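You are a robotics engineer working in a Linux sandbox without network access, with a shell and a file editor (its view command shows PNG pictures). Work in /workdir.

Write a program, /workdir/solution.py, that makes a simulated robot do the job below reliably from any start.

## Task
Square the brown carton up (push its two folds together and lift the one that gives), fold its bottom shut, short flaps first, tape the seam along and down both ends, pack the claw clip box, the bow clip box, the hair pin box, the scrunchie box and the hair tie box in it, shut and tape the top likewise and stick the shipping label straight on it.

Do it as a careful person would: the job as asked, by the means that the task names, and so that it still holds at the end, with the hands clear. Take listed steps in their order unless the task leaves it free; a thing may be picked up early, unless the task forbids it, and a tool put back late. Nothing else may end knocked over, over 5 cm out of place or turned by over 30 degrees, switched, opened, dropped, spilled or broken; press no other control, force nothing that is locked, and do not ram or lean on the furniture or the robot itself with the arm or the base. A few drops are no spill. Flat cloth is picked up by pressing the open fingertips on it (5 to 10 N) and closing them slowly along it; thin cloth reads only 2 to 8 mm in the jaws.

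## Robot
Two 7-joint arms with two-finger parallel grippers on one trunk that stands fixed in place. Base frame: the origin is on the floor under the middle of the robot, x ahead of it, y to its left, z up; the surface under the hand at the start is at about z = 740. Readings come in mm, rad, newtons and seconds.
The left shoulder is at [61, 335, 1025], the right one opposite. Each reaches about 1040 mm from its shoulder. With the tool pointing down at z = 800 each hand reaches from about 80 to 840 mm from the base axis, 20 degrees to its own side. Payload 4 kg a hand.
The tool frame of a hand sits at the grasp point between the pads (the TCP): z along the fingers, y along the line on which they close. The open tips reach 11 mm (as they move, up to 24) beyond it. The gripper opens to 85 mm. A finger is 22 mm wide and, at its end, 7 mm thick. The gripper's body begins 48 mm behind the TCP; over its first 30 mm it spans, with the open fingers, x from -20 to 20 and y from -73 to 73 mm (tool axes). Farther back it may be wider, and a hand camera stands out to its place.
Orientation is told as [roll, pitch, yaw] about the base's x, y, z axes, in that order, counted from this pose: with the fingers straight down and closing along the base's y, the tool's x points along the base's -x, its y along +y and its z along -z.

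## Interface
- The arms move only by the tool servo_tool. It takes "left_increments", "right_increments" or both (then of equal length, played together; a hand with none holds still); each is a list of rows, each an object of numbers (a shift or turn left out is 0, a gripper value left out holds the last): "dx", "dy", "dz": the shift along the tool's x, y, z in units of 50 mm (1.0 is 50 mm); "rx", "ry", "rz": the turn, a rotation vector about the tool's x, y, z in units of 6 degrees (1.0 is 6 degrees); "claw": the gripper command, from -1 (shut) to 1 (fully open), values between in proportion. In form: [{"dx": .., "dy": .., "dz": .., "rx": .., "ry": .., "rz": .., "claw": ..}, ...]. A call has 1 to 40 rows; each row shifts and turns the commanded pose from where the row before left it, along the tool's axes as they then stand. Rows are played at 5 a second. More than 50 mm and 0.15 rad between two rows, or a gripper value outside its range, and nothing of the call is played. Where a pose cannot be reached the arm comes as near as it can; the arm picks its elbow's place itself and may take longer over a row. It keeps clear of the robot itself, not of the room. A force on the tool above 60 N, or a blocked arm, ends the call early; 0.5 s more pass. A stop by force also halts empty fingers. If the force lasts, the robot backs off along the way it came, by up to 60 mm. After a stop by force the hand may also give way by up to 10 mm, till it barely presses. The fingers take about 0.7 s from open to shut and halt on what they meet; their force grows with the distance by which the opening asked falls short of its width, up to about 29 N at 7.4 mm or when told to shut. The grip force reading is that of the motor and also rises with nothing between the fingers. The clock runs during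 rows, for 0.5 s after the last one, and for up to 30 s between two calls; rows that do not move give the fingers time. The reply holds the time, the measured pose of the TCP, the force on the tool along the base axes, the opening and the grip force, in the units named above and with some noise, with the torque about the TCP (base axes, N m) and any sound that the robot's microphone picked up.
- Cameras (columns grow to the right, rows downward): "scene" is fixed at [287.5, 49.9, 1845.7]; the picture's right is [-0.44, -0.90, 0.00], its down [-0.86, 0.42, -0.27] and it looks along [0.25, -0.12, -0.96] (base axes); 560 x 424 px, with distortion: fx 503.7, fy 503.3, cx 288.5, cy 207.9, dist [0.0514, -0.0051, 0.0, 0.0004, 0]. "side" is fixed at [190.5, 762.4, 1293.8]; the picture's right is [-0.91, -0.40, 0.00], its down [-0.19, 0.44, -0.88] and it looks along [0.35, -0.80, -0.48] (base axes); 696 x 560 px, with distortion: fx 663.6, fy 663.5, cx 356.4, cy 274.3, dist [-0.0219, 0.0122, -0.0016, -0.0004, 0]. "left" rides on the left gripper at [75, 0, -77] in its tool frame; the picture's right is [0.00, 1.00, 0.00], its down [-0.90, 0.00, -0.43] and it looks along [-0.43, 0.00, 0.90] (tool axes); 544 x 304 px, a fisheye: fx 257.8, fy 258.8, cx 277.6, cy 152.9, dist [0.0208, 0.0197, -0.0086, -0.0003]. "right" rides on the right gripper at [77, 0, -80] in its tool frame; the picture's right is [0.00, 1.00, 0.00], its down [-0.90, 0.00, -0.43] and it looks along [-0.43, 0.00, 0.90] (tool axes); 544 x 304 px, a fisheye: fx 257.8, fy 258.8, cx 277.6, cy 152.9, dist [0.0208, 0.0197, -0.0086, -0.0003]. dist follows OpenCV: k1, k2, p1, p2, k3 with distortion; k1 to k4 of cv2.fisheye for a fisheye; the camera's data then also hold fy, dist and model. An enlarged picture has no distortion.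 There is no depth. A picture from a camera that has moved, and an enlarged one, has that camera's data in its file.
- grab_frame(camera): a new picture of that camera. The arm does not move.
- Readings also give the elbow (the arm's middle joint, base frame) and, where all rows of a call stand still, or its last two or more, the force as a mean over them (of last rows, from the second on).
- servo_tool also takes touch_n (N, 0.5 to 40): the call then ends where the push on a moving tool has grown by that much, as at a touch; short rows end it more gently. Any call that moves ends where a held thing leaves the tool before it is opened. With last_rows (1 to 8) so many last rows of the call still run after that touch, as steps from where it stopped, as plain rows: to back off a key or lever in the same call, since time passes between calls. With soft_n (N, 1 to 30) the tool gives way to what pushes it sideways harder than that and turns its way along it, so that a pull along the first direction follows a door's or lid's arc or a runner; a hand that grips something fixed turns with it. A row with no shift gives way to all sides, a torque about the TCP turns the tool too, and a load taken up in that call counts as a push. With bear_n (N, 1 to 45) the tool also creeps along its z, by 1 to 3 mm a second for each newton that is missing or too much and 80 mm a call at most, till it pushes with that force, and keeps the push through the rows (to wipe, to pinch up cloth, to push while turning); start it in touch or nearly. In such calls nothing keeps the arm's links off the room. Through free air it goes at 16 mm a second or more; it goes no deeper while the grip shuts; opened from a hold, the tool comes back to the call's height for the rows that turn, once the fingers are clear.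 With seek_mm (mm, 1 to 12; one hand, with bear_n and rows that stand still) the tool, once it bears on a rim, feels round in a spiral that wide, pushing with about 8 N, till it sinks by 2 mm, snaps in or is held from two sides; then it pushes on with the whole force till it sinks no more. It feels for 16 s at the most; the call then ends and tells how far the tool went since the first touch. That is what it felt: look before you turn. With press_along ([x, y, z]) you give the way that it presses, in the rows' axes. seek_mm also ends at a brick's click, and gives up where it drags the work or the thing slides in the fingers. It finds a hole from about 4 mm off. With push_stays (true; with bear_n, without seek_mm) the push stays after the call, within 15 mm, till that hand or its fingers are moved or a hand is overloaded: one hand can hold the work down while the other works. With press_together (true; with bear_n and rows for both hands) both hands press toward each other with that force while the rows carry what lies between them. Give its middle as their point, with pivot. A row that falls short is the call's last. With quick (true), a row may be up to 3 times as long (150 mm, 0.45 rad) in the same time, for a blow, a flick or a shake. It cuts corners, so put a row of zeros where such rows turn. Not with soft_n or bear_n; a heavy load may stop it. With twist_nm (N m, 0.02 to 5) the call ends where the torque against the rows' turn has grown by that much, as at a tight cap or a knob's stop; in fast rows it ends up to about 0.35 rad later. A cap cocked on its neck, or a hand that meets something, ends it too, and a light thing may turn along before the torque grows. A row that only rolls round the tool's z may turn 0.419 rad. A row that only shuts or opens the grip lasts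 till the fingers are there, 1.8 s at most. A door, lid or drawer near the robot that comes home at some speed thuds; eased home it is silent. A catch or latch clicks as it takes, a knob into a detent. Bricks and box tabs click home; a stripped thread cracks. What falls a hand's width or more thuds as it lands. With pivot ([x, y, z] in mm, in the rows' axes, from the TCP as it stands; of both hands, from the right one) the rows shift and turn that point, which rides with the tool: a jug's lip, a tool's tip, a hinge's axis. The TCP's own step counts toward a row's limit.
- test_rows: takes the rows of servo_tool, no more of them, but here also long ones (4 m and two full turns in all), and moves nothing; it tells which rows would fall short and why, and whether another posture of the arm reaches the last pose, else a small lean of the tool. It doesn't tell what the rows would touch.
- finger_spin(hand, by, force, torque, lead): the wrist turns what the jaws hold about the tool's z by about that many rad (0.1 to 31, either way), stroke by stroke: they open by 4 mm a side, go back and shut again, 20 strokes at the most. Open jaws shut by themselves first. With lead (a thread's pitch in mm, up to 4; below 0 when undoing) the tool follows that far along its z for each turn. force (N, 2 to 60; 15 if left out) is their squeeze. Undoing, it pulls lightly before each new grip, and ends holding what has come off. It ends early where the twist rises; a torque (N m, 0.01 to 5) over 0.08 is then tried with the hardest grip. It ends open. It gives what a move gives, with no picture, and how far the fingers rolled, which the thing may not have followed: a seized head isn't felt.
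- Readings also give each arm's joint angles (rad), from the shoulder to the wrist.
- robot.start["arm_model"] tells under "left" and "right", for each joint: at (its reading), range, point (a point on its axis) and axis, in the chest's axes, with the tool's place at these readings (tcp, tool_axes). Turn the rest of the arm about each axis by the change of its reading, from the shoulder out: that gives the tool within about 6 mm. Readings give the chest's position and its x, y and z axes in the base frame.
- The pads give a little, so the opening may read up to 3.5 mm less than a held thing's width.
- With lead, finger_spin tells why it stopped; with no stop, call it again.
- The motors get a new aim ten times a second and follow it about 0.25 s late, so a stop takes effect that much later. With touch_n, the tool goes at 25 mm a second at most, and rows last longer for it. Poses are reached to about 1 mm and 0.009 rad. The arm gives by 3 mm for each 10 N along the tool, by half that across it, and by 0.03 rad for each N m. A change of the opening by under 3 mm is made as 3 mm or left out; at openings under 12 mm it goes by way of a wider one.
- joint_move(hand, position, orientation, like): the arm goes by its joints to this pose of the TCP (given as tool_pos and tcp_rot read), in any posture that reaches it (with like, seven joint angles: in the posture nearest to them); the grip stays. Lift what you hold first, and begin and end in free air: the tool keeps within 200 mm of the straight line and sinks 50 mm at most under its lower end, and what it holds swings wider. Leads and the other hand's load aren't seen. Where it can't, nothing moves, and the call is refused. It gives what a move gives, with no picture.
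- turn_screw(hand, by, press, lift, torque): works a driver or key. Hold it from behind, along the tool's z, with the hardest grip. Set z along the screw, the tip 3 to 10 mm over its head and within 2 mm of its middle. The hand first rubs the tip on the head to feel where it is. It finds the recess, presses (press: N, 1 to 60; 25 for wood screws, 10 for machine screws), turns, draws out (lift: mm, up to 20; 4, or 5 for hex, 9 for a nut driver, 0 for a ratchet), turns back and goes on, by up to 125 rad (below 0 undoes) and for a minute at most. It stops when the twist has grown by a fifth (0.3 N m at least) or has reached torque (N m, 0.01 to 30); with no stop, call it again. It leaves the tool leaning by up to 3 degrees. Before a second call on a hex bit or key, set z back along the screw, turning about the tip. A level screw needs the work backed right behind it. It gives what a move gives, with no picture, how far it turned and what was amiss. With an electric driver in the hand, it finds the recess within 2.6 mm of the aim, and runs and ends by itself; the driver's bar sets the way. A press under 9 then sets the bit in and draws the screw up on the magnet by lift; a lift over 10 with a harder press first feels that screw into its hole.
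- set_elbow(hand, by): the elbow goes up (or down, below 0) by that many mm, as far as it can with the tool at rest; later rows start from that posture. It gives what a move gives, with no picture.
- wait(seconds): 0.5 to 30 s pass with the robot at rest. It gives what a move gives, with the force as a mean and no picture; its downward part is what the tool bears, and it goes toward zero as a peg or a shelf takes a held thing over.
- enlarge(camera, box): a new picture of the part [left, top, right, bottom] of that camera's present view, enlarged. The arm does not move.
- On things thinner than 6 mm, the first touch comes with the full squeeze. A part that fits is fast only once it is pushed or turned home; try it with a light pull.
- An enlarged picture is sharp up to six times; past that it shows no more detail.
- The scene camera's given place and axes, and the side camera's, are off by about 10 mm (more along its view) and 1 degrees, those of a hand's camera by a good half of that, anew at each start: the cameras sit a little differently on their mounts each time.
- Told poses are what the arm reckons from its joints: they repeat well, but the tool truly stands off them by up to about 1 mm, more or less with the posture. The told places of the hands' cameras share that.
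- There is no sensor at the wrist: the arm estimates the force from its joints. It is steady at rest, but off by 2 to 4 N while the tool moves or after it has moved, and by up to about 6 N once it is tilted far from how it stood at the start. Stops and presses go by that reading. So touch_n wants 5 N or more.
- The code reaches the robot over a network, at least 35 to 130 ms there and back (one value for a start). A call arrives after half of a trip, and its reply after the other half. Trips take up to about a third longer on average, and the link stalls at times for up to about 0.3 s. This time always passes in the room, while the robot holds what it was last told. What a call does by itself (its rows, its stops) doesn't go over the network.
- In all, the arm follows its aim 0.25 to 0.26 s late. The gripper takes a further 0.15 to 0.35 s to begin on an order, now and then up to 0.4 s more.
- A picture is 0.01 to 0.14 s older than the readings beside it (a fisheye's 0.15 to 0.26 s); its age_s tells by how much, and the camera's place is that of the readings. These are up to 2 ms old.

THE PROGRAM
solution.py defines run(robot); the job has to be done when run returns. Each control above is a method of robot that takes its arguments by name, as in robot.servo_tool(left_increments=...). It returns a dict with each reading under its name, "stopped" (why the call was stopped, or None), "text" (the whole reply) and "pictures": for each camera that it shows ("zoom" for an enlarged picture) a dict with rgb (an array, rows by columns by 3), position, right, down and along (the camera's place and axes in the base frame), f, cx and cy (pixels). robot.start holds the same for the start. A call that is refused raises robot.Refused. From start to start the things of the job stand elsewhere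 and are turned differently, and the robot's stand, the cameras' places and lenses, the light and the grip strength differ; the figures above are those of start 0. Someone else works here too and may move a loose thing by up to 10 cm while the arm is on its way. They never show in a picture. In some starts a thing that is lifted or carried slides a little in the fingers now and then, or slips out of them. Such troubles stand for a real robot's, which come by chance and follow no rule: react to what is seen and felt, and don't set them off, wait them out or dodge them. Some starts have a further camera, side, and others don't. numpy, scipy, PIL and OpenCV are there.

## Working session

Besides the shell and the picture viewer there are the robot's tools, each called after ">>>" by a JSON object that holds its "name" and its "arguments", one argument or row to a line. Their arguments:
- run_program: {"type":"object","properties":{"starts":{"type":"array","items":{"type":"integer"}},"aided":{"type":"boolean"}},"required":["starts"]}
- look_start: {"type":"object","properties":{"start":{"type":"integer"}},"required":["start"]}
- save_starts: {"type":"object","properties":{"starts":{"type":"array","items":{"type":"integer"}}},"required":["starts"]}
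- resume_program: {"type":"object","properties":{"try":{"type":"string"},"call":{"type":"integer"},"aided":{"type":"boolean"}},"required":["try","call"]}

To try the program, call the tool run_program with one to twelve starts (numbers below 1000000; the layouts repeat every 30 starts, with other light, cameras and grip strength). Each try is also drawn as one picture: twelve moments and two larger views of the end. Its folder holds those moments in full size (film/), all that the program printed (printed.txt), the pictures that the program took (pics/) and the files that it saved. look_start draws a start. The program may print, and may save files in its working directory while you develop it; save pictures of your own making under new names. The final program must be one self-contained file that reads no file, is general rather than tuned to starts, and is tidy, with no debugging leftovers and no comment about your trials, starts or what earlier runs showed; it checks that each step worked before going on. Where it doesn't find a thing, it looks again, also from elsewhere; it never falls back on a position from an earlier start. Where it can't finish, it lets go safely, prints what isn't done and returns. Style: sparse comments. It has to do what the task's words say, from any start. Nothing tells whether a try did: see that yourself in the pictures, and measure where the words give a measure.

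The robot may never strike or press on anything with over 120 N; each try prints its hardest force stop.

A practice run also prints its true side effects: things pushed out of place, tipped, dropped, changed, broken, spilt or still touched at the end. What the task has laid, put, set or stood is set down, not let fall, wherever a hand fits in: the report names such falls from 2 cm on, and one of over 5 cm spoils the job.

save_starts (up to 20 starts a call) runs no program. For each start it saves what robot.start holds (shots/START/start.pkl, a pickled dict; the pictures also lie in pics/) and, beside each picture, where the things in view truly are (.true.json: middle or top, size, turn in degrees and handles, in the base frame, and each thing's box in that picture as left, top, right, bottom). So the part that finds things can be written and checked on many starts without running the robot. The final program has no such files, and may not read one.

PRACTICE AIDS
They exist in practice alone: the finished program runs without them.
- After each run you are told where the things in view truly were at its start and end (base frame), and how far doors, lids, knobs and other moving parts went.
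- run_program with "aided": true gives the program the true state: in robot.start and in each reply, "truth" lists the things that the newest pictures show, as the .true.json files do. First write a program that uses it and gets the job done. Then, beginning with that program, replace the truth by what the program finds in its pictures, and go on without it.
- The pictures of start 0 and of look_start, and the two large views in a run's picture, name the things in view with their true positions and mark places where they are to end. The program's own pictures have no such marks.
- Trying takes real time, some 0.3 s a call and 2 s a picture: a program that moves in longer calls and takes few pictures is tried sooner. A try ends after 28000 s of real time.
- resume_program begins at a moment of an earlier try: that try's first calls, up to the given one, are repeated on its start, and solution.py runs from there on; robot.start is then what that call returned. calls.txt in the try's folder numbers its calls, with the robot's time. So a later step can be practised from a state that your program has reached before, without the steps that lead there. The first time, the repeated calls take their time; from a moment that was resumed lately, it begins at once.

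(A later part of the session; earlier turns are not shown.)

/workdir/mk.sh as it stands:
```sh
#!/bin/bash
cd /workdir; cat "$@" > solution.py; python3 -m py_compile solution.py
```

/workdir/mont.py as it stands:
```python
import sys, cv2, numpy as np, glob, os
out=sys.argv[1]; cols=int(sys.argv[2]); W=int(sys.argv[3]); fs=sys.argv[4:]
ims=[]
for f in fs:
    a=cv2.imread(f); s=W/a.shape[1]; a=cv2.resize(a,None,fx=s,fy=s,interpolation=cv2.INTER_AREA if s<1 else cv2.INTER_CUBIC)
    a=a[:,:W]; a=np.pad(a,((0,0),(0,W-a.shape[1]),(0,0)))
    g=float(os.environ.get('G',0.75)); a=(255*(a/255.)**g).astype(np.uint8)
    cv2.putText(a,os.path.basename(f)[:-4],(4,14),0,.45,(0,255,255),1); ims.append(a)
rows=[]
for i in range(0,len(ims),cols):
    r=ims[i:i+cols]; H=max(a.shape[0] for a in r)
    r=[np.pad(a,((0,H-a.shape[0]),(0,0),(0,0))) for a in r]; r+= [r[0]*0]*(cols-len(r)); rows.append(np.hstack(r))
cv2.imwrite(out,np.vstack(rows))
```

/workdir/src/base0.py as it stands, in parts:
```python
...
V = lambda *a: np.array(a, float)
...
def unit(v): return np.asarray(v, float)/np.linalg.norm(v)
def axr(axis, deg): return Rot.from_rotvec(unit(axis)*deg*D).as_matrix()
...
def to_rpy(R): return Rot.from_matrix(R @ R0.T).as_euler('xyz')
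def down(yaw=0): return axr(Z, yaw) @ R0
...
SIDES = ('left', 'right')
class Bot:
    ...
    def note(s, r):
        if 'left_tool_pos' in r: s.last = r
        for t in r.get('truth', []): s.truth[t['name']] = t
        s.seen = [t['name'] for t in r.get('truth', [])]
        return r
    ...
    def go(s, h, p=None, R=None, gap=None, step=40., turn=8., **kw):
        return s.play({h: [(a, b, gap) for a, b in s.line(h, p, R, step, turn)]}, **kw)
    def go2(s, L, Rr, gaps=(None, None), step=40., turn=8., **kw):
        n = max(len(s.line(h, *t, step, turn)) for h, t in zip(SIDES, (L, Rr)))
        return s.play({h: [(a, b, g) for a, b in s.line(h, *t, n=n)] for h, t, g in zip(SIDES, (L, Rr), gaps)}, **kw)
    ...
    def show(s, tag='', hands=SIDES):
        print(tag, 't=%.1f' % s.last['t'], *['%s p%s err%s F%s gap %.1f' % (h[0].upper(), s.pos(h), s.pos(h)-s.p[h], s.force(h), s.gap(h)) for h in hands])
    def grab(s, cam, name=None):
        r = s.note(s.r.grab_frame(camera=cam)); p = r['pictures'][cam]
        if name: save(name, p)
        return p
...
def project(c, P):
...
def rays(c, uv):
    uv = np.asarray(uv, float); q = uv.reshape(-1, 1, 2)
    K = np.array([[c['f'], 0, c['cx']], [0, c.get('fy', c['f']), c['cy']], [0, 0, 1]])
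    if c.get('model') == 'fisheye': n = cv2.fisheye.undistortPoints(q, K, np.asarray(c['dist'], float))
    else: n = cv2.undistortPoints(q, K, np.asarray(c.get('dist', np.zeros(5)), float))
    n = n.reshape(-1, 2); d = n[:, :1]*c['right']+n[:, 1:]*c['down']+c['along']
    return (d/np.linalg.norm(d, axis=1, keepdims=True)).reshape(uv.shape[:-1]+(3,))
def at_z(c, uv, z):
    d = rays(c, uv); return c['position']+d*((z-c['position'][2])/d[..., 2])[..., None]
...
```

>>> {"name": "run_program", "arguments": {
  "starts": [0],
  "aided": true
}}

```text
start 0: the program ran to its end; ended at 16 s after 16 calls; force stops 0; side effects: none; picture: runs/004_start0/film.png
truly, at the start (base frame, mm): brown carton middle [535.0, -16.0, 742.0], turned -103.0 degrees; claw clip box middle [573.0, -518.0, 761.0], turned 158.0 degrees; brown carton inside top [496.0, -7.0, 818.0], turned -103.0 degrees; bow clip box middle [484.0, -477.0, 757.0], turned 153.0 degrees; hair pin box middle [604.0, -458.0, 754.0], turned 154.0 degrees; scrunchie box middle [520.0, -380.0, 761.0], turned 160.0 degrees; hair tie box middle [628.0, -398.0, 758.0], turned 157.0 degrees; shipping label middle [596.0, 381.0, 815.0], turned -107.0 degrees; white order tray middle [556.0, -439.0, 747.0], turned 156.0 degrees; brown carton left wall middle [542.0, 14.0, 748.0], turned to 2.0 degrees (shut 90.0, open 0.0); brown carton left bottom flap middle [464.0, 32.0, 748.0], turned to 0.0 degrees (shut 90.0, open 0.0); blue tape gun middle [596.0, 210.0, 769.0], turned -3.0 degrees; brown carton left top flap middle [619.0, -5.0, 748.0], turned to 0.0 degrees (shut 90.0, open 0.0); brown carton front bottom flap middle [453.0, 4.0, 742.0], turned to 0.0 degrees (shut 90.0, open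 0.0); brown carton front top flap middle [616.0, -35.0, 742.0], turned to 0.0 degrees (shut 90.0, open 0.0); brown carton right top flap middle [572.0, -209.0, 744.0], turned to -0.0 degrees (shut 90.0, open 0.0)
truly, at the end (base frame, mm): brown carton middle [535.0, -16.0, 742.0], turned -103.0 degrees; claw clip box middle [573.0, -518.0, 761.0], turned 158.0 degrees; brown carton inside top [496.0, -7.0, 818.0], turned -103.0 degrees; bow clip box middle [484.0, -477.0, 757.0], turned 153.0 degrees; hair pin box middle [604.0, -458.0, 754.0], turned 154.0 degrees; scrunchie box middle [520.0, -380.0, 761.0], turned 160.0 degrees; hair tie box middle [628.0, -398.0, 758.0], turned 157.0 degrees; shipping label middle [596.0, 381.0, 815.0], turned -107.0 degrees; white order tray middle [556.0, -439.0, 747.0], turned 156.0 degrees; brown carton right top flap middle [572.0, -209.0, 744.0], turned to -0.0 degrees (shut 90.0, open 0.0); brown carton right wall middle [494.0, -191.0, 744.0], turned to 2.0 degrees (shut 90.0, open 0.0); label feeder middle [629.0, 371.0, 793.0], turned -107.0 degrees; brown carton back top flap middle [582.0, -181.0, 751.0], turned to 0.0 degrees (shut 90.0, open 0.0); brown carton back wall middle [501.0, -162.0, 751.0], turned to 178.0 degrees (shut 90.0, open 0.0); brown carton right bottom flap middle [416.0, -173.0, 744.0], turned to -0.0 degrees (shut 90.0, open 0.0); brown carton back bottom flap middle [419.0, -142.0, 751.0], turned to 0.0 degrees (shut 90.0, open 0.0)
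truly, parts that move: brown carton left wall turns from 90 (shut) to 0 (open) degrees: 2 at the start, 2 to 2 on the way, 2 at the end; brown carton left bottom flap turns from 90 (shut) to 0 (open) degrees: 0 at the start, 0 to 0 on the way, 0 at the end; brown carton left top flap turns from 90 (shut) to 0 (open) degrees: 0 at the start, 0 to 0 on the way, 0 at the end; brown carton front bottom flap turns from 90 (shut) to 0 (open) degrees: 0 at the start, 0 to 0 on the way, 0 at the end; brown carton front top flap turns from 90 (shut) to 0 (open) degrees: 0 at the start, 0 to 0 on the way, 0 at the end; brown carton right top flap turns from 90 (shut) to 0 (open) degrees: -0 at the start, -0 to -0 on the way, -0 at the end; brown carton right wall turns from 90 (shut) to 0 (open) degrees: 2 at the start, 2 to 2 on the way, 2 at the end; brown carton back top flap turns from 90 (shut) to 0 (open) degrees: 0 at the start, 0 to 0 on the way, 0 at the end
{'name': 'blue tape gun', 'centre': [596.0, 210.0, 769.0], 'size': [307.0, 125.0, 58.0], 'yaw': -3.0, 'tilt': 0, 'foot_top_z': [740.0, 798.0], 'handles': [[501.0, 197.0, 769.0]]}
t: 2.1
left_tool_pos: [610.5, 171.6, 999.0]
left_tcp_rot: [-0.003, 0.331, -0.002]
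left_wrist_force: [0.5, -0.1, 1.1]
left_ft_torque: [-0.02, 0.13, 0.05]
left_finger_gap: 85.1
left_grip_force: 0.1
left_joint angles: [0.213, 1.028, -0.126, 0.389, 0.01, 2.044, 2.85]
left_elbow: [413.0, 258.9, 1243.0]
left hand out of reach, approached as far as the arm can: row 4 (row 4: joint 6 at its end (1 is at the shoulder); short by 38.0 mm and 0.105 rad)
right_tool_pos: [490.0, -390.4, 994.5]
right_tcp_rot: [0.002, 0.0, 0.0]
right_wrist_force: [1.2, -0.9, -2.5]
right_ft_torque: [0.05, 0.23, 0.07]
right_finger_gap: 85.1
right_grip_force: 0.0
right_joint angles: [0.475, 0.436, 0.908, 1.627, -0.358, 1.255, -2.642]
right_elbow: [226.1, -254.0, 1404.0]
left joints allow a turn about the tool's z of: [0.175, -5.934]
chest position: [0.2, -0.1, 1024.9]
chest axes: [[1.0, 0.0, 0.0], [0.0, 1.0, 0.0], [0.0, 0.0, 1.0]]
dict_keys([])
 t=2.1 L p[610.5 171.6 999. ] err[-24.6 -28.4   3.1] F[ 0.5 -0.1  1.1] gap 85.1 R p[ 490.  -390.4  994.5] err[ 0.  -0.1  0. ] F[ 1.2 -0.9 -2.5] gap 85.1
 t=6.2 L p[708.2 141.4 927.4] err[-36.3 -23.6  27.1] F[ 1.1  0.3 -0.1] gap 85.1 R p[ 490.  -390.3  994.4] err[ 0.   0.  -0.1] F[ 0.6 -2.  -2.2] gap 85.1
 t=9.0 L p[708.8 175.3 930.7] err[-39.3 -70.5  23.3] F[0.  0.9 0.2] gap 85.1 R p[ 490.1 -390.2  994.5] err[0.1 0.1 0. ] F[ 0.4 -0.9 -3.2] gap 85.1
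 t=12.8 L p[649.9  55.5 982.6] err[-56.2 -16.6  85.6] F[3.  1.3 0. ] gap 85.1 R p[ 490.  -390.3  994.4] err[ 0.   0.  -0.1] F[-0.1  0.1 -2.4] gap 85.1
```

```bash
cd /workdir; ls runs/004_start0; python3 mont.py tmp/m.png 2 700 runs/004_start0/g[0-3].png
```

```text
calls.txt
film
film.png
g0.pkl
g0.png
g1.pkl
g1.png
g2.pkl
g2.png
g3.pkl
g3.png
leaf.pkl
leaf.png
pics
printed.txt
solution.py
```

View /workdir/tmp/m.png

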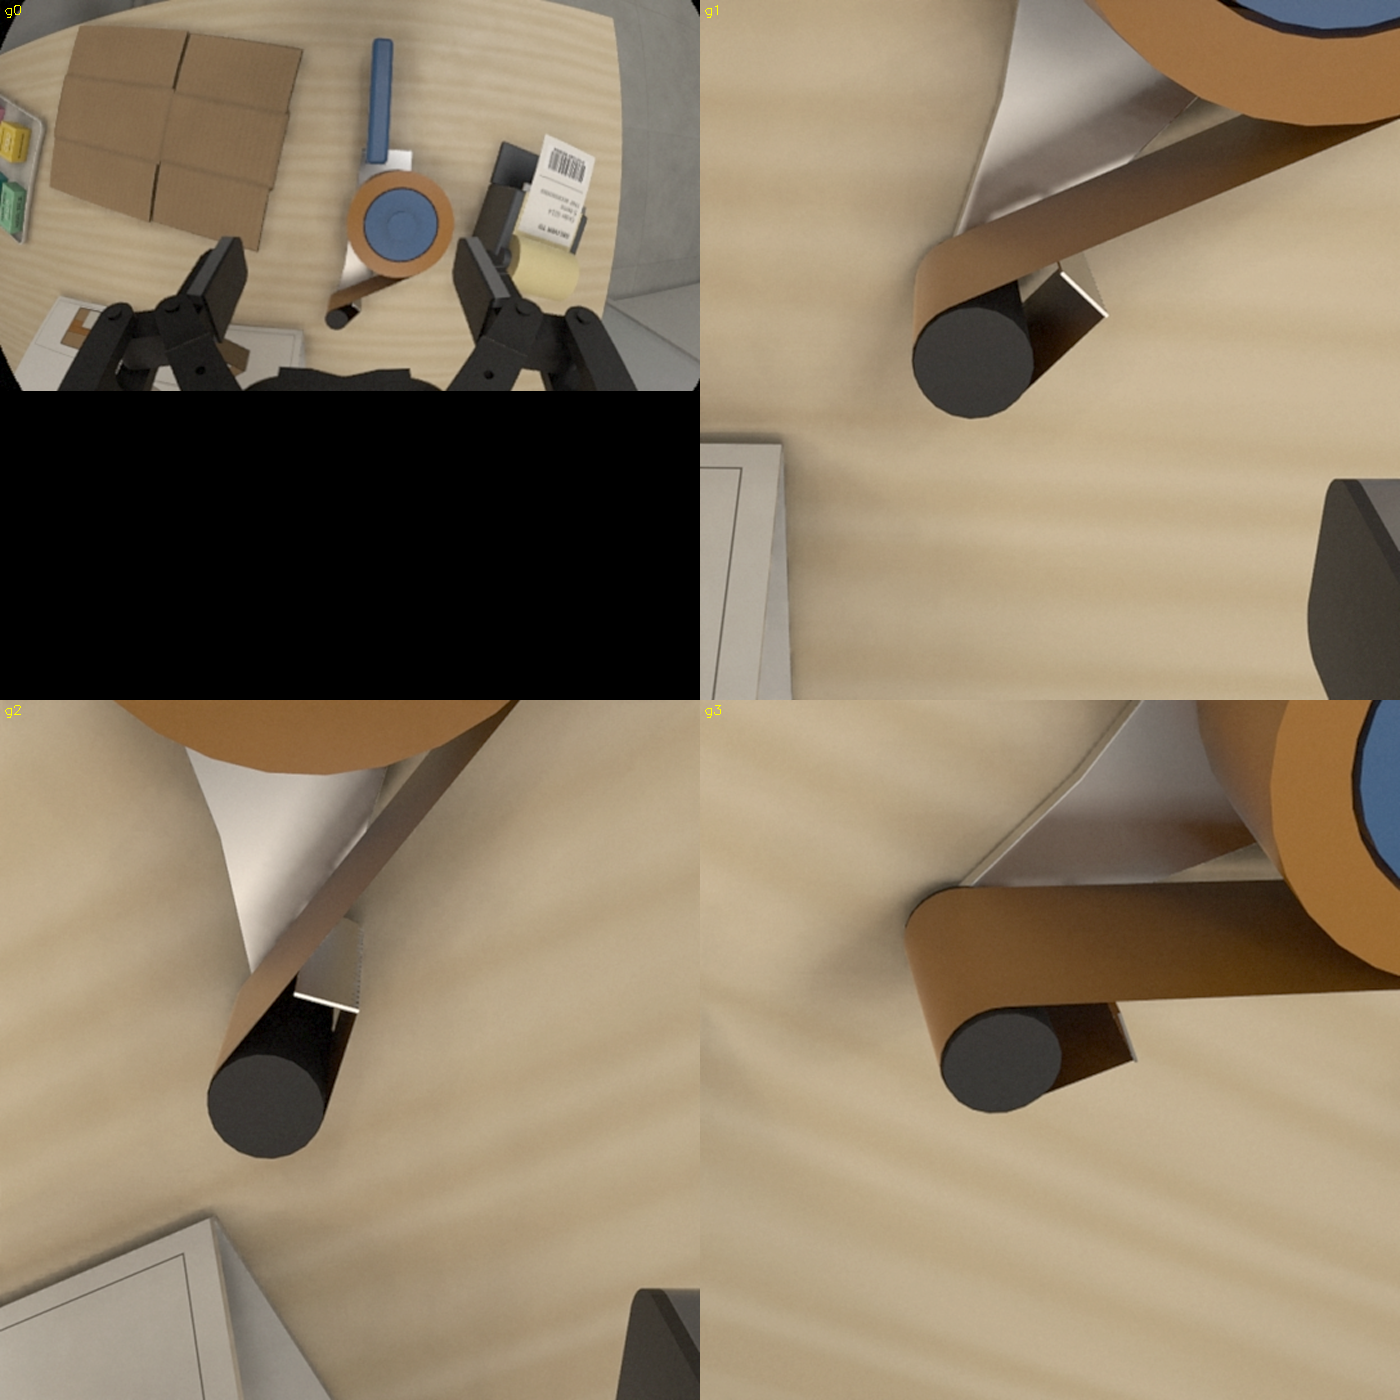

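```bash
cd /workdir; cat > tools.py <<'E'
exec(open('/workdir/src/base0.py').read())
import json, glob
def L(f): return pickle.load(open(f,'rb'))
def ortho(c, z, x0, x1, y0, y1, s=2., grid=20):
    xs=np.arange(x1,x0,-1/s); ys=np.arange(y1,y0,-1/s)
    P=np.stack(np.broadcast_arrays(xs[:,None],ys[None],z),-1); uv=project(c,P).astype(np.float32)
    im=cv2.remap(c['rgb'],uv[...,0],uv[...,1],cv2.INTER_CUBIC)[:,:,::-1].copy()
    if grid:
        for x in range(int(np.ceil(x0/grid))*grid,int(x1),grid):
            r=int((x1-x)*s); im[r,::4]=(255,255,0); cv2.putText(im,str(x),(0,r),0,.35,(0,255,255))
        for y in range(int(np.ceil(y0/grid))*grid,int(y1),grid):
            r=min(int((y1-y)*s),im.shape[1]-1); im[::4,r]=(255,255,0); cv2.putText(im,str(y),(r,10),0,.35,(0,255,255))
    return im
def tri(obs):
    A=np.zeros((3,3));b=np.zeros(3)
    for c,uv in obs:
        d=rays(c,uv); M=np.eye(3)-np.outer(d,d); A+=M; b+=M@c['position']
    P=np.linalg.solve(A,b); return P,[project(c,P)-uv for c,uv in obs]
E
python3 - <<'E'
exec(open('tools.py').read())
r='runs/004_start0/'
g=[L(r+f'g{i}.pkl') for i in range(4)]
s=g[1]['rgb'].shape[1]/700
print(g[1]['rgb'].shape)
print('roller',tri([(g[1],V(273,362)*s),(g[2],V(267,406)*s),(g[3],V(301,360)*s)]))
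print('blade tip',tri([(g[1],V(407,316)*s),(g[2],V(358,311)*s),(g[3],V(436,360)*s)]))
print('blade root',tri([(g[1],V(361,272)*s),(g[2],V(295,294)*s)]))
print(at_z(g[1],V(213,362)*s,796),at_z(g[1],V(333,362)*s,796))
a=ortho(g[0],796,430,780,120,300,3); b=ortho(g[0],742,430,780,120,300,3)
l=cv2.imread(r+'leaf.png'); print(l.shape)
cv2.imwrite('tmp/m.png',np.hstack([a,b]))
E
```

```text
(544, 544, 3)
roller (array([732.2, 150.2, 785.1]), [array([-0.3,  1.3]), array([0.4, 1.4]), array([ 1.5, -2.4])])
blade tip (array([722.5, 175.6, 785.4]), [array([-0.4,  0.8]), array([0.6, 1.9]), array([ 1.5, -2.2])])
blade root (array([713.6, 166.7, 785.1]), [array([0., 0.]), array([0.1, 0.1])])
[727.5 138.8 796. ] [727.5 161.  796. ]
(420, 560, 3)
```

View /workdir/tmp/m.png

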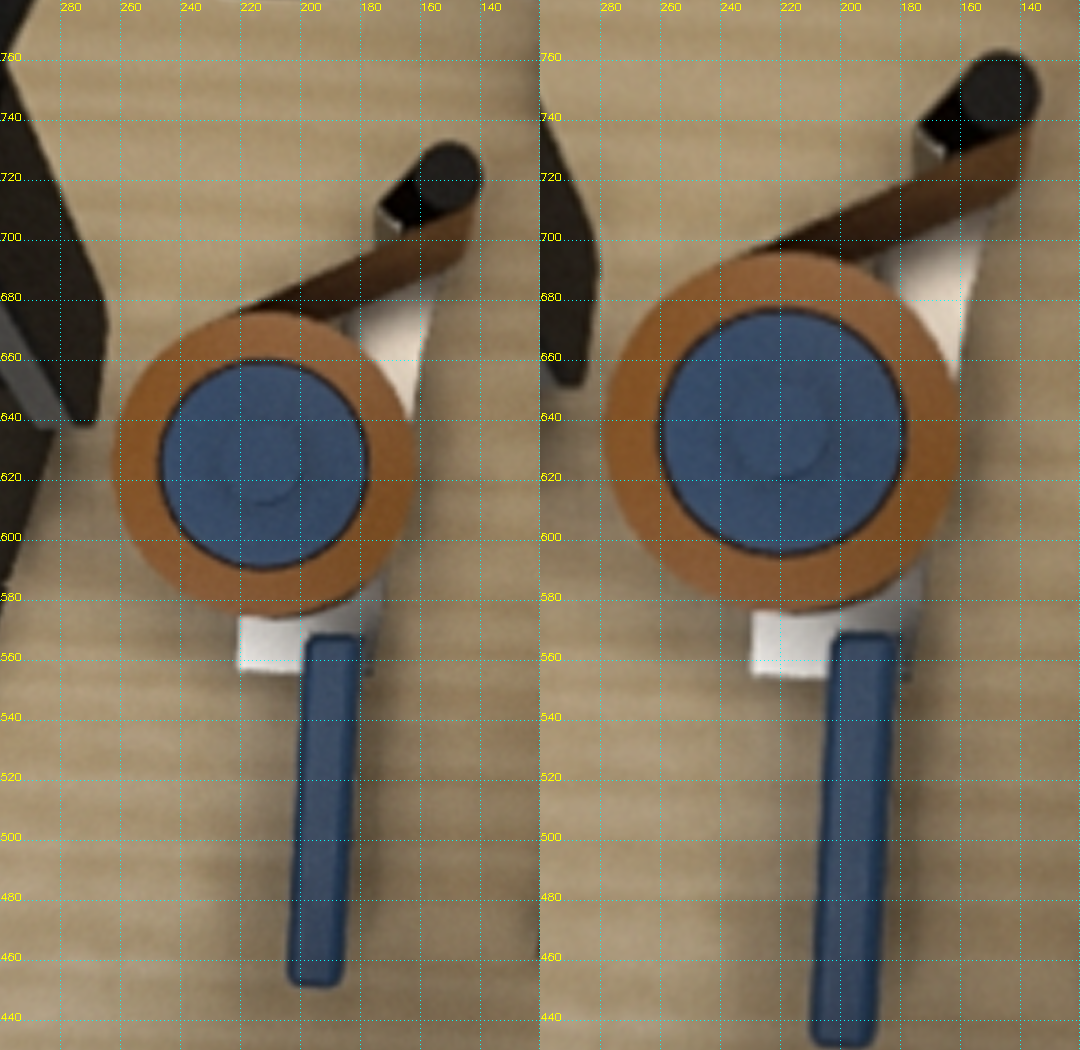

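View /workdir/runs/004_start0/leaf.png

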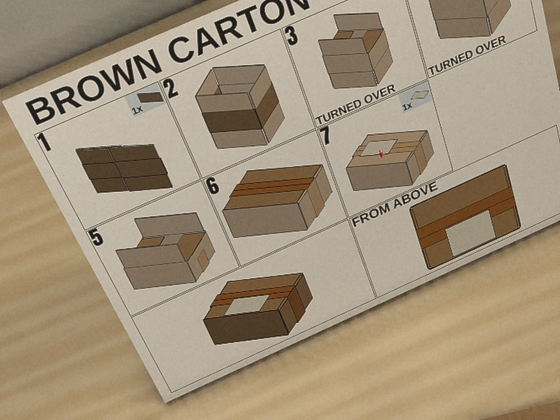

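```bash
cd /workdir; cat > src/kin0.py <<'E'
def rod(a, t):
    K = np.array([[0, -a[2], a[1]], [a[2], 0, -a[0]], [-a[1], a[0], 0]])
    return np.eye(3)+np.sin(t)*K+(1-np.cos(t))*K@K
class Kin:
    def __init__(s, start, h):
        m = start['arm_model'][h]; c = V(*start['chest position']); A = np.array(start['chest axes']).T
        s.q0 = V(*m['at']); s.lo, s.hi = np.array(m['range']).T
        s.pt = np.array(m['point']) @ A.T+c; s.ax = np.array([unit(a) for a in m['axis']]) @ A.T
        s.tcp = A @ m['tcp']+c; s.Rt = A @ np.array(m['tool_axes']).T
    def fk(s, q):
        R = np.eye(3); t = np.zeros(3); P = []; A = []
        for i in range(7):
            P.append(R @ s.pt[i]+t); A.append(R @ s.ax[i])
            Q = rod(s.ax[i], q[i]-s.q0[i]); t = t+R @ (s.pt[i]-Q @ s.pt[i]); R = R @ Q
        return R @ s.tcp+t, R @ s.Rt, np.array(P), np.array(A)
    def ik(s, p, R, q, it=60, margin=0.03, centre=0.):
        q = np.array(q, float); mid = (s.lo+s.hi)/2; half = (s.hi-s.lo)/2
        for k in range(it):
            pp, RR, P, A = s.fk(q)
            e = np.r_[(p-pp)/300, Rot.from_matrix(R @ RR.T).as_rotvec()]
            err = np.linalg.norm(e)
            if err < 5e-4 and (not centre or k > it//2): break
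            J = np.vstack([np.cross(A, pp-P).T/300, A.T])
            w = np.ones(7)
            for _ in range(3):
                Jw = J*w; Ji = Jw.T @ np.linalg.inv(Jw @ Jw.T+1e-3*np.eye(6)); dq = w*(Ji @ e)
                if centre and k < it//2:
                    u = (q-mid)/half; dq = dq+w*((np.eye(7)-Ji @ Jw) @ (-centre*u**7))
                out = ((q+dq > s.hi-margin) & (dq > 0)) | ((q+dq < s.lo+margin) & (dq < 0))
                out &= np.minimum(s.hi-margin-q, q-s.lo-margin) < 0.02
                if not (out & (w > 0)).any(): break
                w[out] = 0
            dq *= min(1, 0.35/(np.abs(dq).max()+1e-9)); q = np.clip(q+dq, s.lo+margin, s.hi-margin)
        return q, err
E
cat >> tools.py <<'E'
exec(open('/workdir/src/kin0.py').read())
E
python3 - <<'E'
exec(open('tools.py').read())
np.set_printoptions(precision=2)
s=L('shots/0/start.pkl'); k=Kin(s,'left')
p,R,P,A=k.fk([0.213, 1.028, -0.126, 0.389, 0.01, 2.044, 2.85]); print(p,to_rpy(R)); print(P)
for h in SIDES:
    k=Kin(s,h); p,R,P,A=k.fk(np.zeros(7)); print(p,R,P,A,sep='\n')
for i in range(30):
    s=L(f'shots/{i}/start.pkl'); print(i,s['left_joint angles'],s['right_joint angles'],s['left_tcp_rot'])
E
```

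```text
[610.86 171.09 999.88] [-0.01  0.33 -0.  ]
[[  60.2   329.9   896.5 ]
 [  61.35  335.13 1024.9 ]
 [ 238.78  303.27 1133.6 ]
 [ 413.11  259.18 1242.96]
 [ 610.24  199.84 1276.11]
 [ 711.33  172.68 1292.62]
 [ 656.94  171.76 1134.2 ]]
[  60.19  328.56 2069.56]
[[-1. -0. -0.]
 [ 0. -1. -0.]
 [-0. -0.  1.]]
[[  60.2   329.9   896.5 ]
 [  60.22  335.26 1024.9 ]
 [  60.2   341.61 1235.3 ]
 [  60.18  335.31 1445.67]
 [  60.19  328.86 1654.09]
 [  60.2   328.72 1760.06]
 [  60.21  328.55 1927.56]]
[[ 0.  0. -1.]
 [-0.  1.  0.]
 [-0.  0.  1.]
 [-0.  1. -0.]
 [-0.  0.  1.]
 [-0.  1. -0.]
 [-0. -0.  1.]]
[  60.46 -328.7  2069.47]
[[-1.  0.  0.]
 [-0. -1. -0.]
 [ 0. -0.  1.]]
[[  60.2  -330.1   896.5 ]
 [  60.23 -335.51 1024.9 ]
 [  60.15 -341.87 1235.28]
 [  60.23 -335.41 1445.66]
 [  60.29 -329.05 1654.02]
 [  60.33 -328.85 1759.97]
 [  60.4  -328.71 1927.37]]
[[ 0.  0.  1.]
 [-0.  1.  0.]
 [-0. -0. -1.]
 [-0.  1. -0.]
 [-0.  0. -1.]
 [-0.  1.  0.]
 [-0.  0. -1.]]
0 [0.241, 0.62, -0.461, 1.159, 0.265, 1.419, 2.475] [0.475, 0.436, 0.906, 1.627, -0.358, 1.255, -2.642] [0.0, 0.0, 0.0]
1 [0.56, 0.73, -0.141, 0.705, 0.094, 1.712, 2.489] [0.445, 0.443, 1.066, 1.515, -0.393, 1.41, -2.496] [0.0, 0.0, 0.0]
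2 [0.464, 0.374, -0.449, 1.485, 0.162, 1.319, 2.217] [-0.049, 0.562, 0.71, 1.292, -0.358, 1.412, -2.403] [0.0, 0.0, 0.0]
3 [0.403, 0.487, -0.349, 1.379, 0.166, 1.306, 2.384] [0.358, 0.422, 1.035, 1.494, -0.365, 1.429, -2.452] [0.0, 0.0, 0.0]
4 [0.312, 0.611, -0.394, 0.962, 0.222, 1.606, 2.508] [0.637, 0.522, 1.096, 1.501, -0.466, 1.403, -2.658] [0.0, 0.0, 0.002]
5 [0.178, 0.614, -0.508, 1.241, 0.29, 1.358, 2.473] [-0.749, 0.677, -1.494, 1.609, 0.677, 1.492, 2.358] [0.0, 0.0, 0.002]
6 [0.428, 0.353, -0.454, 1.543, 0.159, 1.281, 2.238] [0.028, 0.592, 0.805, 1.36, -0.424, 1.365, -2.365] [0.0, -0.002, 0.002]
7 [0.38, 0.454, -0.335, 1.393, 0.15, 1.319, 2.417] [0.475, 0.578, 0.908, 1.457, -0.457, 1.33, -2.679] [0.0, 0.0, 0.001]
8 [0.108, 0.33, -0.529, 1.408, 0.164, 1.449, 2.508] [-0.461, 0.565, -1.059, 1.587, 0.506, 1.292, 2.468] [0.0, 0.0, 0.0]
9 [0.042, 0.59, -0.635, 1.312, 0.344, 1.349, 2.468] [-0.719, 0.686, -1.237, 1.454, 0.646, 1.454, 2.625] [0.0, 0.002, 0.004]
10 [0.119, 0.595, -0.567, 1.25, 0.312, 1.384, 2.478] [-0.672, 0.648, -1.417, 1.55, 0.641, 1.494, 2.375] [0.002, 0.0, 0.0]
11 [-0.199, 0.443, -0.606, 1.599, 0.265, 1.185, 2.677] [-0.675, 0.579, -1.379, 1.478, 0.565, 1.543, 2.456] [0.0, 0.002, 0.002]
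12 [0.857, 0.363, 0.061, 1.297, -0.021, 1.482, 2.344] [0.346, 0.23, 0.888, 1.58, -0.183, 1.419, -2.587] [0.0, 0.0, 0.0]
13 [0.126, 0.592, -0.576, 1.206, 0.311, 1.431, 2.477] [0.499, 0.449, 0.904, 1.562, -0.361, 1.306, -2.691] [0.0, 0.002, 0.0]
14 [0.086, 0.597, -0.588, 1.304, 0.326, 1.335, 2.471] [-0.731, 0.585, -1.429, 1.503, 0.579, 1.548, 2.457] [0.0, -0.001, 0.002]
15 [0.874, 0.641, 0.171, 0.885, -0.103, 1.621, 2.402] [-0.223, 0.471, 0.522, 1.393, -0.234, 1.339, -2.389] [-0.002, 0.0, -0.002]
16 [0.065, 0.332, -0.565, 1.475, 0.18, 1.386, 2.503] [-0.661, 0.609, -1.389, 1.504, 0.599, 1.522, 2.419] [0.0, 0.0, 0.002]
17 [0.639, 0.513, -0.021, 1.395, 0.01, 1.234, 2.48] [-0.833, 0.579, -1.506, 1.524, 0.578, 1.574, 2.484] [0.0, 0.0, 0.002]
18 [-0.072, 0.564, -0.728, 1.361, 0.372, 1.356, 2.482] [-0.787, 0.621, -1.497, 1.555, 0.62, 1.541, 2.428] [0.0, 0.0, 0.002]
19 [0.613, 0.503, -0.059, 1.374, 0.03, 1.265, 2.468] [0.504, 0.393, 0.981, 1.553, -0.332, 1.368, -2.635] [0.0, 0.0, 0.0]
20 [0.744, 0.414, -0.122, 1.456, 0.051, 1.278, 2.271] [0.318, 0.464, 0.867, 1.571, -0.365, 1.276, -2.538] [0.0, 0.0, 0.0]
21 [0.386, 0.668, -0.38, 0.887, 0.234, 1.621, 2.463] [0.349, 0.421, 0.883, 1.599, -0.335, 1.281, -2.552] [0.0, 0.0, 0.0]
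22 [0.735, 0.368, -0.079, 1.51, 0.028, 1.264, 2.328] [-0.894, 0.613, -1.574, 1.571, 0.611, 1.573, 2.461] [-0.002, 0.0, -0.004]
23 [0.417, 0.522, -0.36, 1.4, 0.185, 1.253, 2.353] [0.251, 0.6, 0.89, 1.447, -0.473, 1.316, -2.471] [0.0, 0.0, 0.0]
24 [-0.122, 0.531, -0.757, 1.354, 0.363, 1.395, 2.513] [-0.497, 0.393, -1.239, 1.532, 0.372, 1.482, 2.391] [0.0, -0.002, 0.002]
25 [0.319, 0.698, -0.559, 0.89, 0.347, 1.628, 2.395] [0.504, 0.333, 1.044, 1.491, -0.288, 1.478, -2.599] [-0.002, 0.0, 0.002]
26 [0.733, 0.377, -0.117, 1.405, 0.044, 1.361, 2.292] [-0.019, 0.593, 0.628, 1.342, -0.346, 1.314, -2.489] [0.0, 0.0, 0.0]
27 [0.749, 0.429, -0.124, 1.477, 0.054, 1.239, 2.262] [-0.152, 0.283, 0.532, 1.426, -0.143, 1.47, -2.463] [0.0, 0.0, 0.0]
28 [-0.271, 0.663, -1.082, 1.405, 0.583, 1.415, 2.332] [-0.511, 0.642, -1.037, 1.473, 0.557, 1.344, 2.58] [0.0, 0.0, 0.0]
29 [0.295, 0.382, -0.384, 1.337, 0.141, 1.449, 2.471] [-0.827, 0.553, -1.48, 1.501, 0.553, 1.585, 2.513] [0.0, 0.0, 0.0]
```

```bash
cd /workdir; cat >> src/base0.py <<'E'
def ang(b):
    out = []
    for n, t in sorted(b.truth.items()):
        if 'now' in t and n in b.seen: out.append(''.join(w[0] for w in n.split()[2:])+'=%.0f' % t['now'])
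    c = b.truth.get('brown carton')
    return ' '.join(out)+(' | c%s yaw %s tilt %s' % (c['centre'], c['yaw'], c['tilt']) if 'brown carton' in b.seen else '')
def turn_to(b, h, p, yaw0, yaw1, gap=None):
    n = int(np.ceil(max(abs(yaw1-yaw0)/8, np.linalg.norm(p-b.p[h])/40, 1)))
    return [(b.p[h]+(p-b.p[h])*k/n, down(yaw0+(yaw1-yaw0)*k/n), gap) for k in range(1, n+1)]
E
cat > exp/e2.py <<'E'
def run(robot):
    b = Bot(robot)
    t = b.truth['brown carton']; c = V(*t['centre']); c[2] = 740; a = t['yaw']*D
    u = V(np.cos(a), np.sin(a), 0); v = np.cross(Z, u); yaw = t['yaw']+90
    RL = axr(v, -40) @ down(yaw); RR = down(yaw)
    print(RL[:,2], u)
    tcp = lambda tip, R: tip-R[:, 2]*24
    lf = c-105*u; rf = c+252*u
    b.go2((tcp(lf-20*u+80*Z, RL), RL), (tcp(rf+14*u+80*Z, RR), RR), gaps=(0, 0)); b.show('over')
    b.grab('side', 's0'); b.grab('right','r0'); b.grab('left','l0')
    b.go2((tcp(lf-20*u+15*Z, RL), RL), (tcp(rf+14*u+15*Z, RR), RR))
    b.go('left', b.p['left']-25*Z, touch_n=5, step=2); b.show('touchL')
    b.go('right', b.p['right']-25*Z, touch_n=5, step=2); b.show('touchR')
    r=b.note(robot.wait(seconds=0.5)); b.show('rest')
    b.go2((b.p['left']+2*Z, None), (b.p['right']+2*Z, None)); b.show('up')
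    b.go('left', b.p['left']+14*u, step=2); b.show('L in'); print(ang(b))
    b.go('right', b.p['right']-30*u, touch_n=8, step=2); b.show('R in'); print(ang(b))
    b.grab('side', 's1'); b.grab('right','r1'); b.grab('left','l1'); print(ang(b))
    p0 = b.p['right'].copy()
    for th in (5, 10, 20, 35, 50, 70, 90):
        q = p0+147*((np.cos(th*D)-1)*u+np.sin(th*D)*Z)
        b.go('right', q-1*u, step=6); b.show('th %d' % th); print(ang(b))
        if th in (10, 50, 90): b.grab('side', 's%d' % th); print(ang(b))
E
./mk.sh src/base0.py exp/e2.py
```

```text
(no output)
```

>>> {"name": "run_program", "arguments": {
  "starts": [9],
  "aided": true
}}

```text
start 9: the program ran to its end; ended at 28 s after 24 calls; force stops 0; side effects: none; picture: runs/005_start9/film.png
truly, at the start (base frame, mm): brown carton middle [488.0, 5.0, 742.0], turned -91.0 degrees; claw clip box middle [539.0, -319.0, 761.0], turned -9.0 degrees; brown carton inside top [449.0, 5.0, 818.0], turned -91.0 degrees; bow clip box middle [635.0, -339.0, 757.0], turned -14.0 degrees; hair pin box middle [522.0, -385.0, 754.0], turned -13.0 degrees; scrunchie box middle [621.0, -443.0, 761.0], turned -7.0 degrees; hair tie box middle [512.0, -448.0, 758.0], turned -10.0 degrees; shipping label middle [480.0, 457.0, 815.0], turned -100.0 degrees; brown carton left wall middle [489.0, 35.0, 748.0], turned to 2.0 degrees (shut 90.0, open 0.0); brown carton left top flap middle [569.0, 33.0, 748.0], turned to 0.0 degrees (shut 90.0, open 0.0); white order tray middle [574.0, -393.0, 747.0], turned -11.0 degrees; blue tape gun middle [449.0, 284.0, 769.0], turned -2.0 degrees; brown carton front top flap middle [572.0, 3.0, 742.0], turned to 0.0 degrees (shut 90.0, open 0.0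); brown carton left bottom flap middle [409.0, 36.0, 748.0], turned to 0.0 degrees (shut 90.0, open 0.0); carton leaflet middle [764.0, 65.0, 873.0], turned -97.0 degrees; brown carton front bottom flap middle [405.0, 6.0, 742.0], turned to 0.0 degrees (shut 90.0, open 0.0)
truly, at the end (base frame, mm): brown carton middle [489.0, 12.0, 742.0], turned -91.0 degrees; claw clip box middle [539.0, -319.0, 761.0], turned -9.0 degrees; brown carton inside top [450.0, 12.0, 818.0], turned -91.0 degrees; bow clip box middle [635.0, -339.0, 757.0], turned -14.0 degrees; hair pin box middle [522.0, -385.0, 754.0], turned -13.0 degrees; scrunchie box middle [621.0, -443.0, 761.0], turned -7.0 degrees; hair tie box middle [512.0, -448.0, 758.0], turned -10.0 degrees; shipping label middle [480.0, 457.0, 815.0], turned -100.0 degrees; brown carton left wall middle [490.0, 42.0, 748.0], turned to 2.0 degrees (shut 90.0, open 0.0); brown carton left bottom flap middle [410.0, 43.0, 748.0], turned to 0.1 degrees (shut 90.0, open 0.0); brown carton left top flap middle [570.0, 40.0, 748.0], turned to 0.1 degrees (shut 90.0, open 0.0); brown carton front bottom flap middle [406.0, 13.0, 742.0], turned to 0.0 degrees (shut 90.0, open 0.0); brown carton front top flap middle [573.0, 10.0, 742.0], turned to 0.0 degrees (shut 90.0, open 0.0); blue tape gun middle [449.0, 284.0, 769.0], turned -2.0 degrees; brown carton back wall middle [487.0, -138.0, 751.0], turned to 178.0 degrees (shut 90.0, open 0.0); brown carton back bottom flap middle [403.0, -137.0, 751.0], turned to 0.4 degrees (shut 90.0, open 0.0)
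truly, parts that move: brown carton left wall turns from 90 (shut) to 0 (open) degrees: 2 at the start, 2 to 2 on the way, 2 at the end; brown carton left top flap turns from 90 (shut) to 0 (open) degrees: 0 at the start, 0 to 0.1 on the way, 0.1 at the end; brown carton front top flap turns from 90 (shut) to 0 (open) degrees: 0 at the start, 0 to 0 on the way, 0 at the end; brown carton left bottom flap turns from 90 (shut) to 0 (open) degrees: 0 at the start, 0 to 0.1 on the way, 0.1 at the end; brown carton front bottom flap turns from 90 (shut) to 0 (open) degrees: 0 at the start, 0 to 0 on the way, 0 at the end; brown carton right wall turns from 90 (shut) to 0 (open) degrees: 2 at the start, 2 to 2 on the way, 2 at the end; brown carton back wall turns from 90 (shut) to 0 (open) degrees: 178 at the start, 178 to 178 on the way, 178 at the end; brown carton right bottom flap turns from 90 (shut) to 0 (open) degrees: -0 at the start, -0 to -0 on the way, -0 at the end
bw=178 fbf=0 lbf=0 ltf=0 lw=2 rbf=-0 | c[488.0, 5.0, 742.0] yaw -91.0 tilt 0
   stopped: stopped in row 10 (right hand): the force on the tool changed by as much as was asked; the commanded pose now lies on the row's line, as far along as the tool got
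R in t=14.6 L p[490.3 134.  764. ] err[0. 3. 1.] F[-2.6  1.8 -0.2] gap 0.0 R p[ 483.5 -247.8  773.8] err[0. 0. 0.] F[ 1.4 -3.2 -0.5] gap 0.0
bbf=0 btf=0 bw=178 fbf=0 lbf=0 ltf=0 lw=2 rbf=-0 | c[489.0, 13.0, 742.0] yaw -91.0 tilt 0
bbf=0 btf=0 bw=178 fbf=0 lbf=0 ltf=0 lw=2 rbf=-0 | c[489.0, 12.0, 742.0] yaw -91.0 tilt 0
th 5 t=16.1 L p[490.3 133.9 763.9] err[0.  2.9 0.9] F[-2.5  2.  -0.5] gap 0.0 R p[ 483.2 -247.2  786.4] err[-0.3 -1.  -0.2] F[ 0.5 -1.7 -0.6] gap 0.0
bbf=0 btf=0 bw=178 fbf=0 lbf=0 ltf=0 lw=2 rbf=-0 | c[489.0, 12.0, 745.0] yaw -91.0 tilt 2
th 10 t=17.4 L p[490.4 134.3 764.1] err[0.1 3.3 1.1] F[-2.5  2.9 -0.1] gap 0.0 R p[ 483.8 -245.9  799.4] err[ 0.2 -1.3  0.1] F[-0.9 -2.3 -1. ] gap 0.0
bbf=0 btf=0 bw=178 fbf=0 lbf=0 ltf=0 lw=2 rbf=-0 | c[489.0, 13.0, 749.0] yaw -91.0 tilt 4
bbf=0 btf=0 bw=178 fbf=0 lbf=0 ltf=0 lw=2 rbf=-0 | c[489.0, 13.0, 749.0] yaw -91.0 tilt 4
th 20 t=19.1 L p[490.9 135.5 764.1] err[0.6 4.5 1.1] F[-2.7  5.1  0. ] gap 0.0 R p[ 483.6 -240.7  824.4] err[-0.1 -2.8  0.3] F[ 0.8 -4.1 -2.7] gap 0.0
bbf=0 btf=0 bw=178 fbf=0 lbf=0 ltf=0 lw=2 rbf=-0 | c[489.0, 15.0, 756.0] yaw -91.0 tilt 8
th 35 t=21.1 L p[491.4 138.2 765.1] err[1.1 7.2 2.1] F[-2.8  9.4  2.5] gap 0.0 R p[ 484.4 -228.1  858.9] err[ 0.4 -7.9  0.8] F[ -1.4 -10.7   2.4] gap 0.0
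bbf=0 btf=0 bw=178 fbf=0 lbf=0 ltf=0 lw=2 rbf=-0 | c[490.0, 21.0, 766.0] yaw -91.0 tilt 14
th 50 t=23.1 L p[490.2 133.3 764. ] err[-0.1  2.3  1. ] F[-2.1  0.5  0. ] gap 0.0 R p[ 484.2 -195.   887.3] err[-0.2 -0.7  0.9] F[0.6 0.5 0.3] gap 0.0
bw=178 fbf=0 ftf=0 lbf=0 ltf=0 lw=2 rbf=-0 | c[489.0, 12.0, 742.0] yaw -91.0 tilt 0
bw=178 fbf=0 ftf=0 lbf=0 ltf=0 lw=2 rbf=-0 | c[489.0, 12.0, 742.0] yaw -91.0 tilt 0
th 70 t=25.7 L p[490.3 133.4 763.7] err[0.  2.4 0.7] F[-2.4  0.  -0.1] gap 0.0 R p[ 485.6 -151.2  913. ] err[ 0.4 -1.1  1.1] F[ 0.7  0.2 -0.3] gap 0.0
bbf=0 bw=178 fbf=0 ftf=0 lbf=0 ltf=0 lw=2 | c[489.0, 12.0, 742.0] yaw -91.0 tilt 0
th 90 t=28.1 L p[490.3 133.3 763.7] err[0.  2.3 0.7] F[-2.4  0.  -0.1] gap 0.0 R p[ 486.7 -100.6  921.7] err[ 0.6 -0.8  0.9] F[-0.7  0.1 -1.3] gap 0.0
bbf=0 bw=178 fbf=0 ftf=0 lbf=0 ltf=0 lw=2 | c[489.0, 12.0, 742.0] yaw -91.0 tilt 0
bbf=0 bw=178 fbf=0 ftf=0 lbf=0 ltf=0 lw=2 | c[489.0, 12.0, 742.0] yaw -91.0 tilt 0
```

```bash
cd /workdir; head -18 runs/005_start9/printed.txt; r=runs/005_start9; python3 mont.py tmp/m.png 2 640 $r/s1.png $r/s10.png $r/r1.png $r/l1.png
```

```text
[-0.  -0.6 -0.8] [-0. -1.  0.]
over t=2.3 L p[490.9 144.7 838. ] err[ 0.4 -0.7 -0.4] F[-1.2  0.3  1.4] gap 0.0 R p[ 482.8 -261.2  843.9] err[-0.6 -0.2 -0.1] F[ 1.4  0.2 -0.8] gap 0.0
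   stopped: stopped in row 9 (left hand): the force on the tool changed by as much as was asked; the commanded pose now lies on the row's line, as far along as the tool got
touchL t=6.1 L p[490.5 145.  761. ] err[0. 0. 0.] F[-1.4  0.5  1.2] gap 0.0 R p[ 483.3 -260.8  779.4] err[-0.1  0.2  0.4] F[-0.8 -0.6  1. ] gap 0.0
   stopped: stopped in row 6 (right hand): the force on the tool changed by as much as was asked; the commanded pose now lies on the row's line, as far along as the tool got
touchR t=7.9 L p[490.5 144.9 761. ] err[ 0.  -0.1  0. ] F[-1.2  0.2  0.4] gap 0.0 R p[ 483.7 -261.   771.8] err[0. 0. 0.] F[-1.4 -0.1  0.2] gap 0.0
rest t=9.0 L p[490.5 144.9 761. ] err[ 0.  -0.1  0. ] F[-1.4  0.1  0.6] gap 0.0 R p[ 483.8 -261.1  771.8] err[ 0.1 -0.1  0. ] F[-1.5 -0.2  0.3] gap 0.0
up t=9.8 L p[490.8 144.5 763.2] err[ 0.3 -0.5  0.2] F[-1.7  0.6 -0.1] gap 0.0 R p[ 483.6 -261.3  773.8] err[-0.1 -0.3  0. ] F[-1.1  0.2 -1. ] gap 0.0
L in t=12.0 L p[490.  130.9 763.1] err[-0.3 -0.1  0.1] F[-2.2  1.8 -1. ] gap 0.0 R p[ 483.7 -261.2  773.7] err[ 0.  -0.2 -0.1] F[-1.1  0.3 -1. ] gap 0.0
bbf=0 btf=0 bw=178 fbf=0 lbf=0 ltf=0 lw=2 rbf=-0 | c[488.0, 5.0, 742.0] yaw -91.0 tilt 0
   stopped: stopped in row 10 (right hand): the force on the tool changed by as much as was asked; the commanded pose now lies on the row's line, as far along as the tool got
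R in t=14.6 L p[490.3 134.  764. ] err[0. 3. 1.] F[-2.6  1.8 -0.2] gap 0.0 R p[ 483.5 -247.8  773.8] err[0. 0. 0.] F[ 1.4 -3.2 -0.5] gap 0.0
bbf=0 btf=0 bw=178 fbf=0 lbf=0 ltf=0 lw=2 rbf=-0 | c[489.0, 13.0, 742.0] yaw -91.0 tilt 0
bbf=0 btf=0 bw=178 fbf=0 lbf=0 ltf=0 lw=2 rbf=-0 | c[489.0, 12.0, 742.0] yaw -91.0 tilt 0
th 5 t=16.1 L p[490.3 133.9 763.9] err[0.  2.9 0.9] F[-2.5  2.  -0.5] gap 0.0 R p[ 483.2 -247.2  786.4] err[-0.3 -1.  -0.2] F[ 0.5 -1.7 -0.6] gap 0.0
bbf=0 btf=0 bw=178 fbf=0 lbf=0 ltf=0 lw=2 rbf=-0 | c[489.0, 12.0, 745.0] yaw -91.0 tilt 2
th 10 t=17.4 L p[490.4 134.3 764.1] err[0.1 3.3 1.1] F[-2.5  2.9 -0.1] gap 0.0 R p[ 483.8 -245.9  799.4] err[ 0.2 -1.3  0.1] F[-0.9 -2.3 -1. ] gap 0.0
bbf=0 btf=0 bw=178 fbf=0 lbf=0 ltf=0 lw=2 rbf=-0 | c[489.0, 13.0, 749.0] yaw -91.0 tilt 4
```

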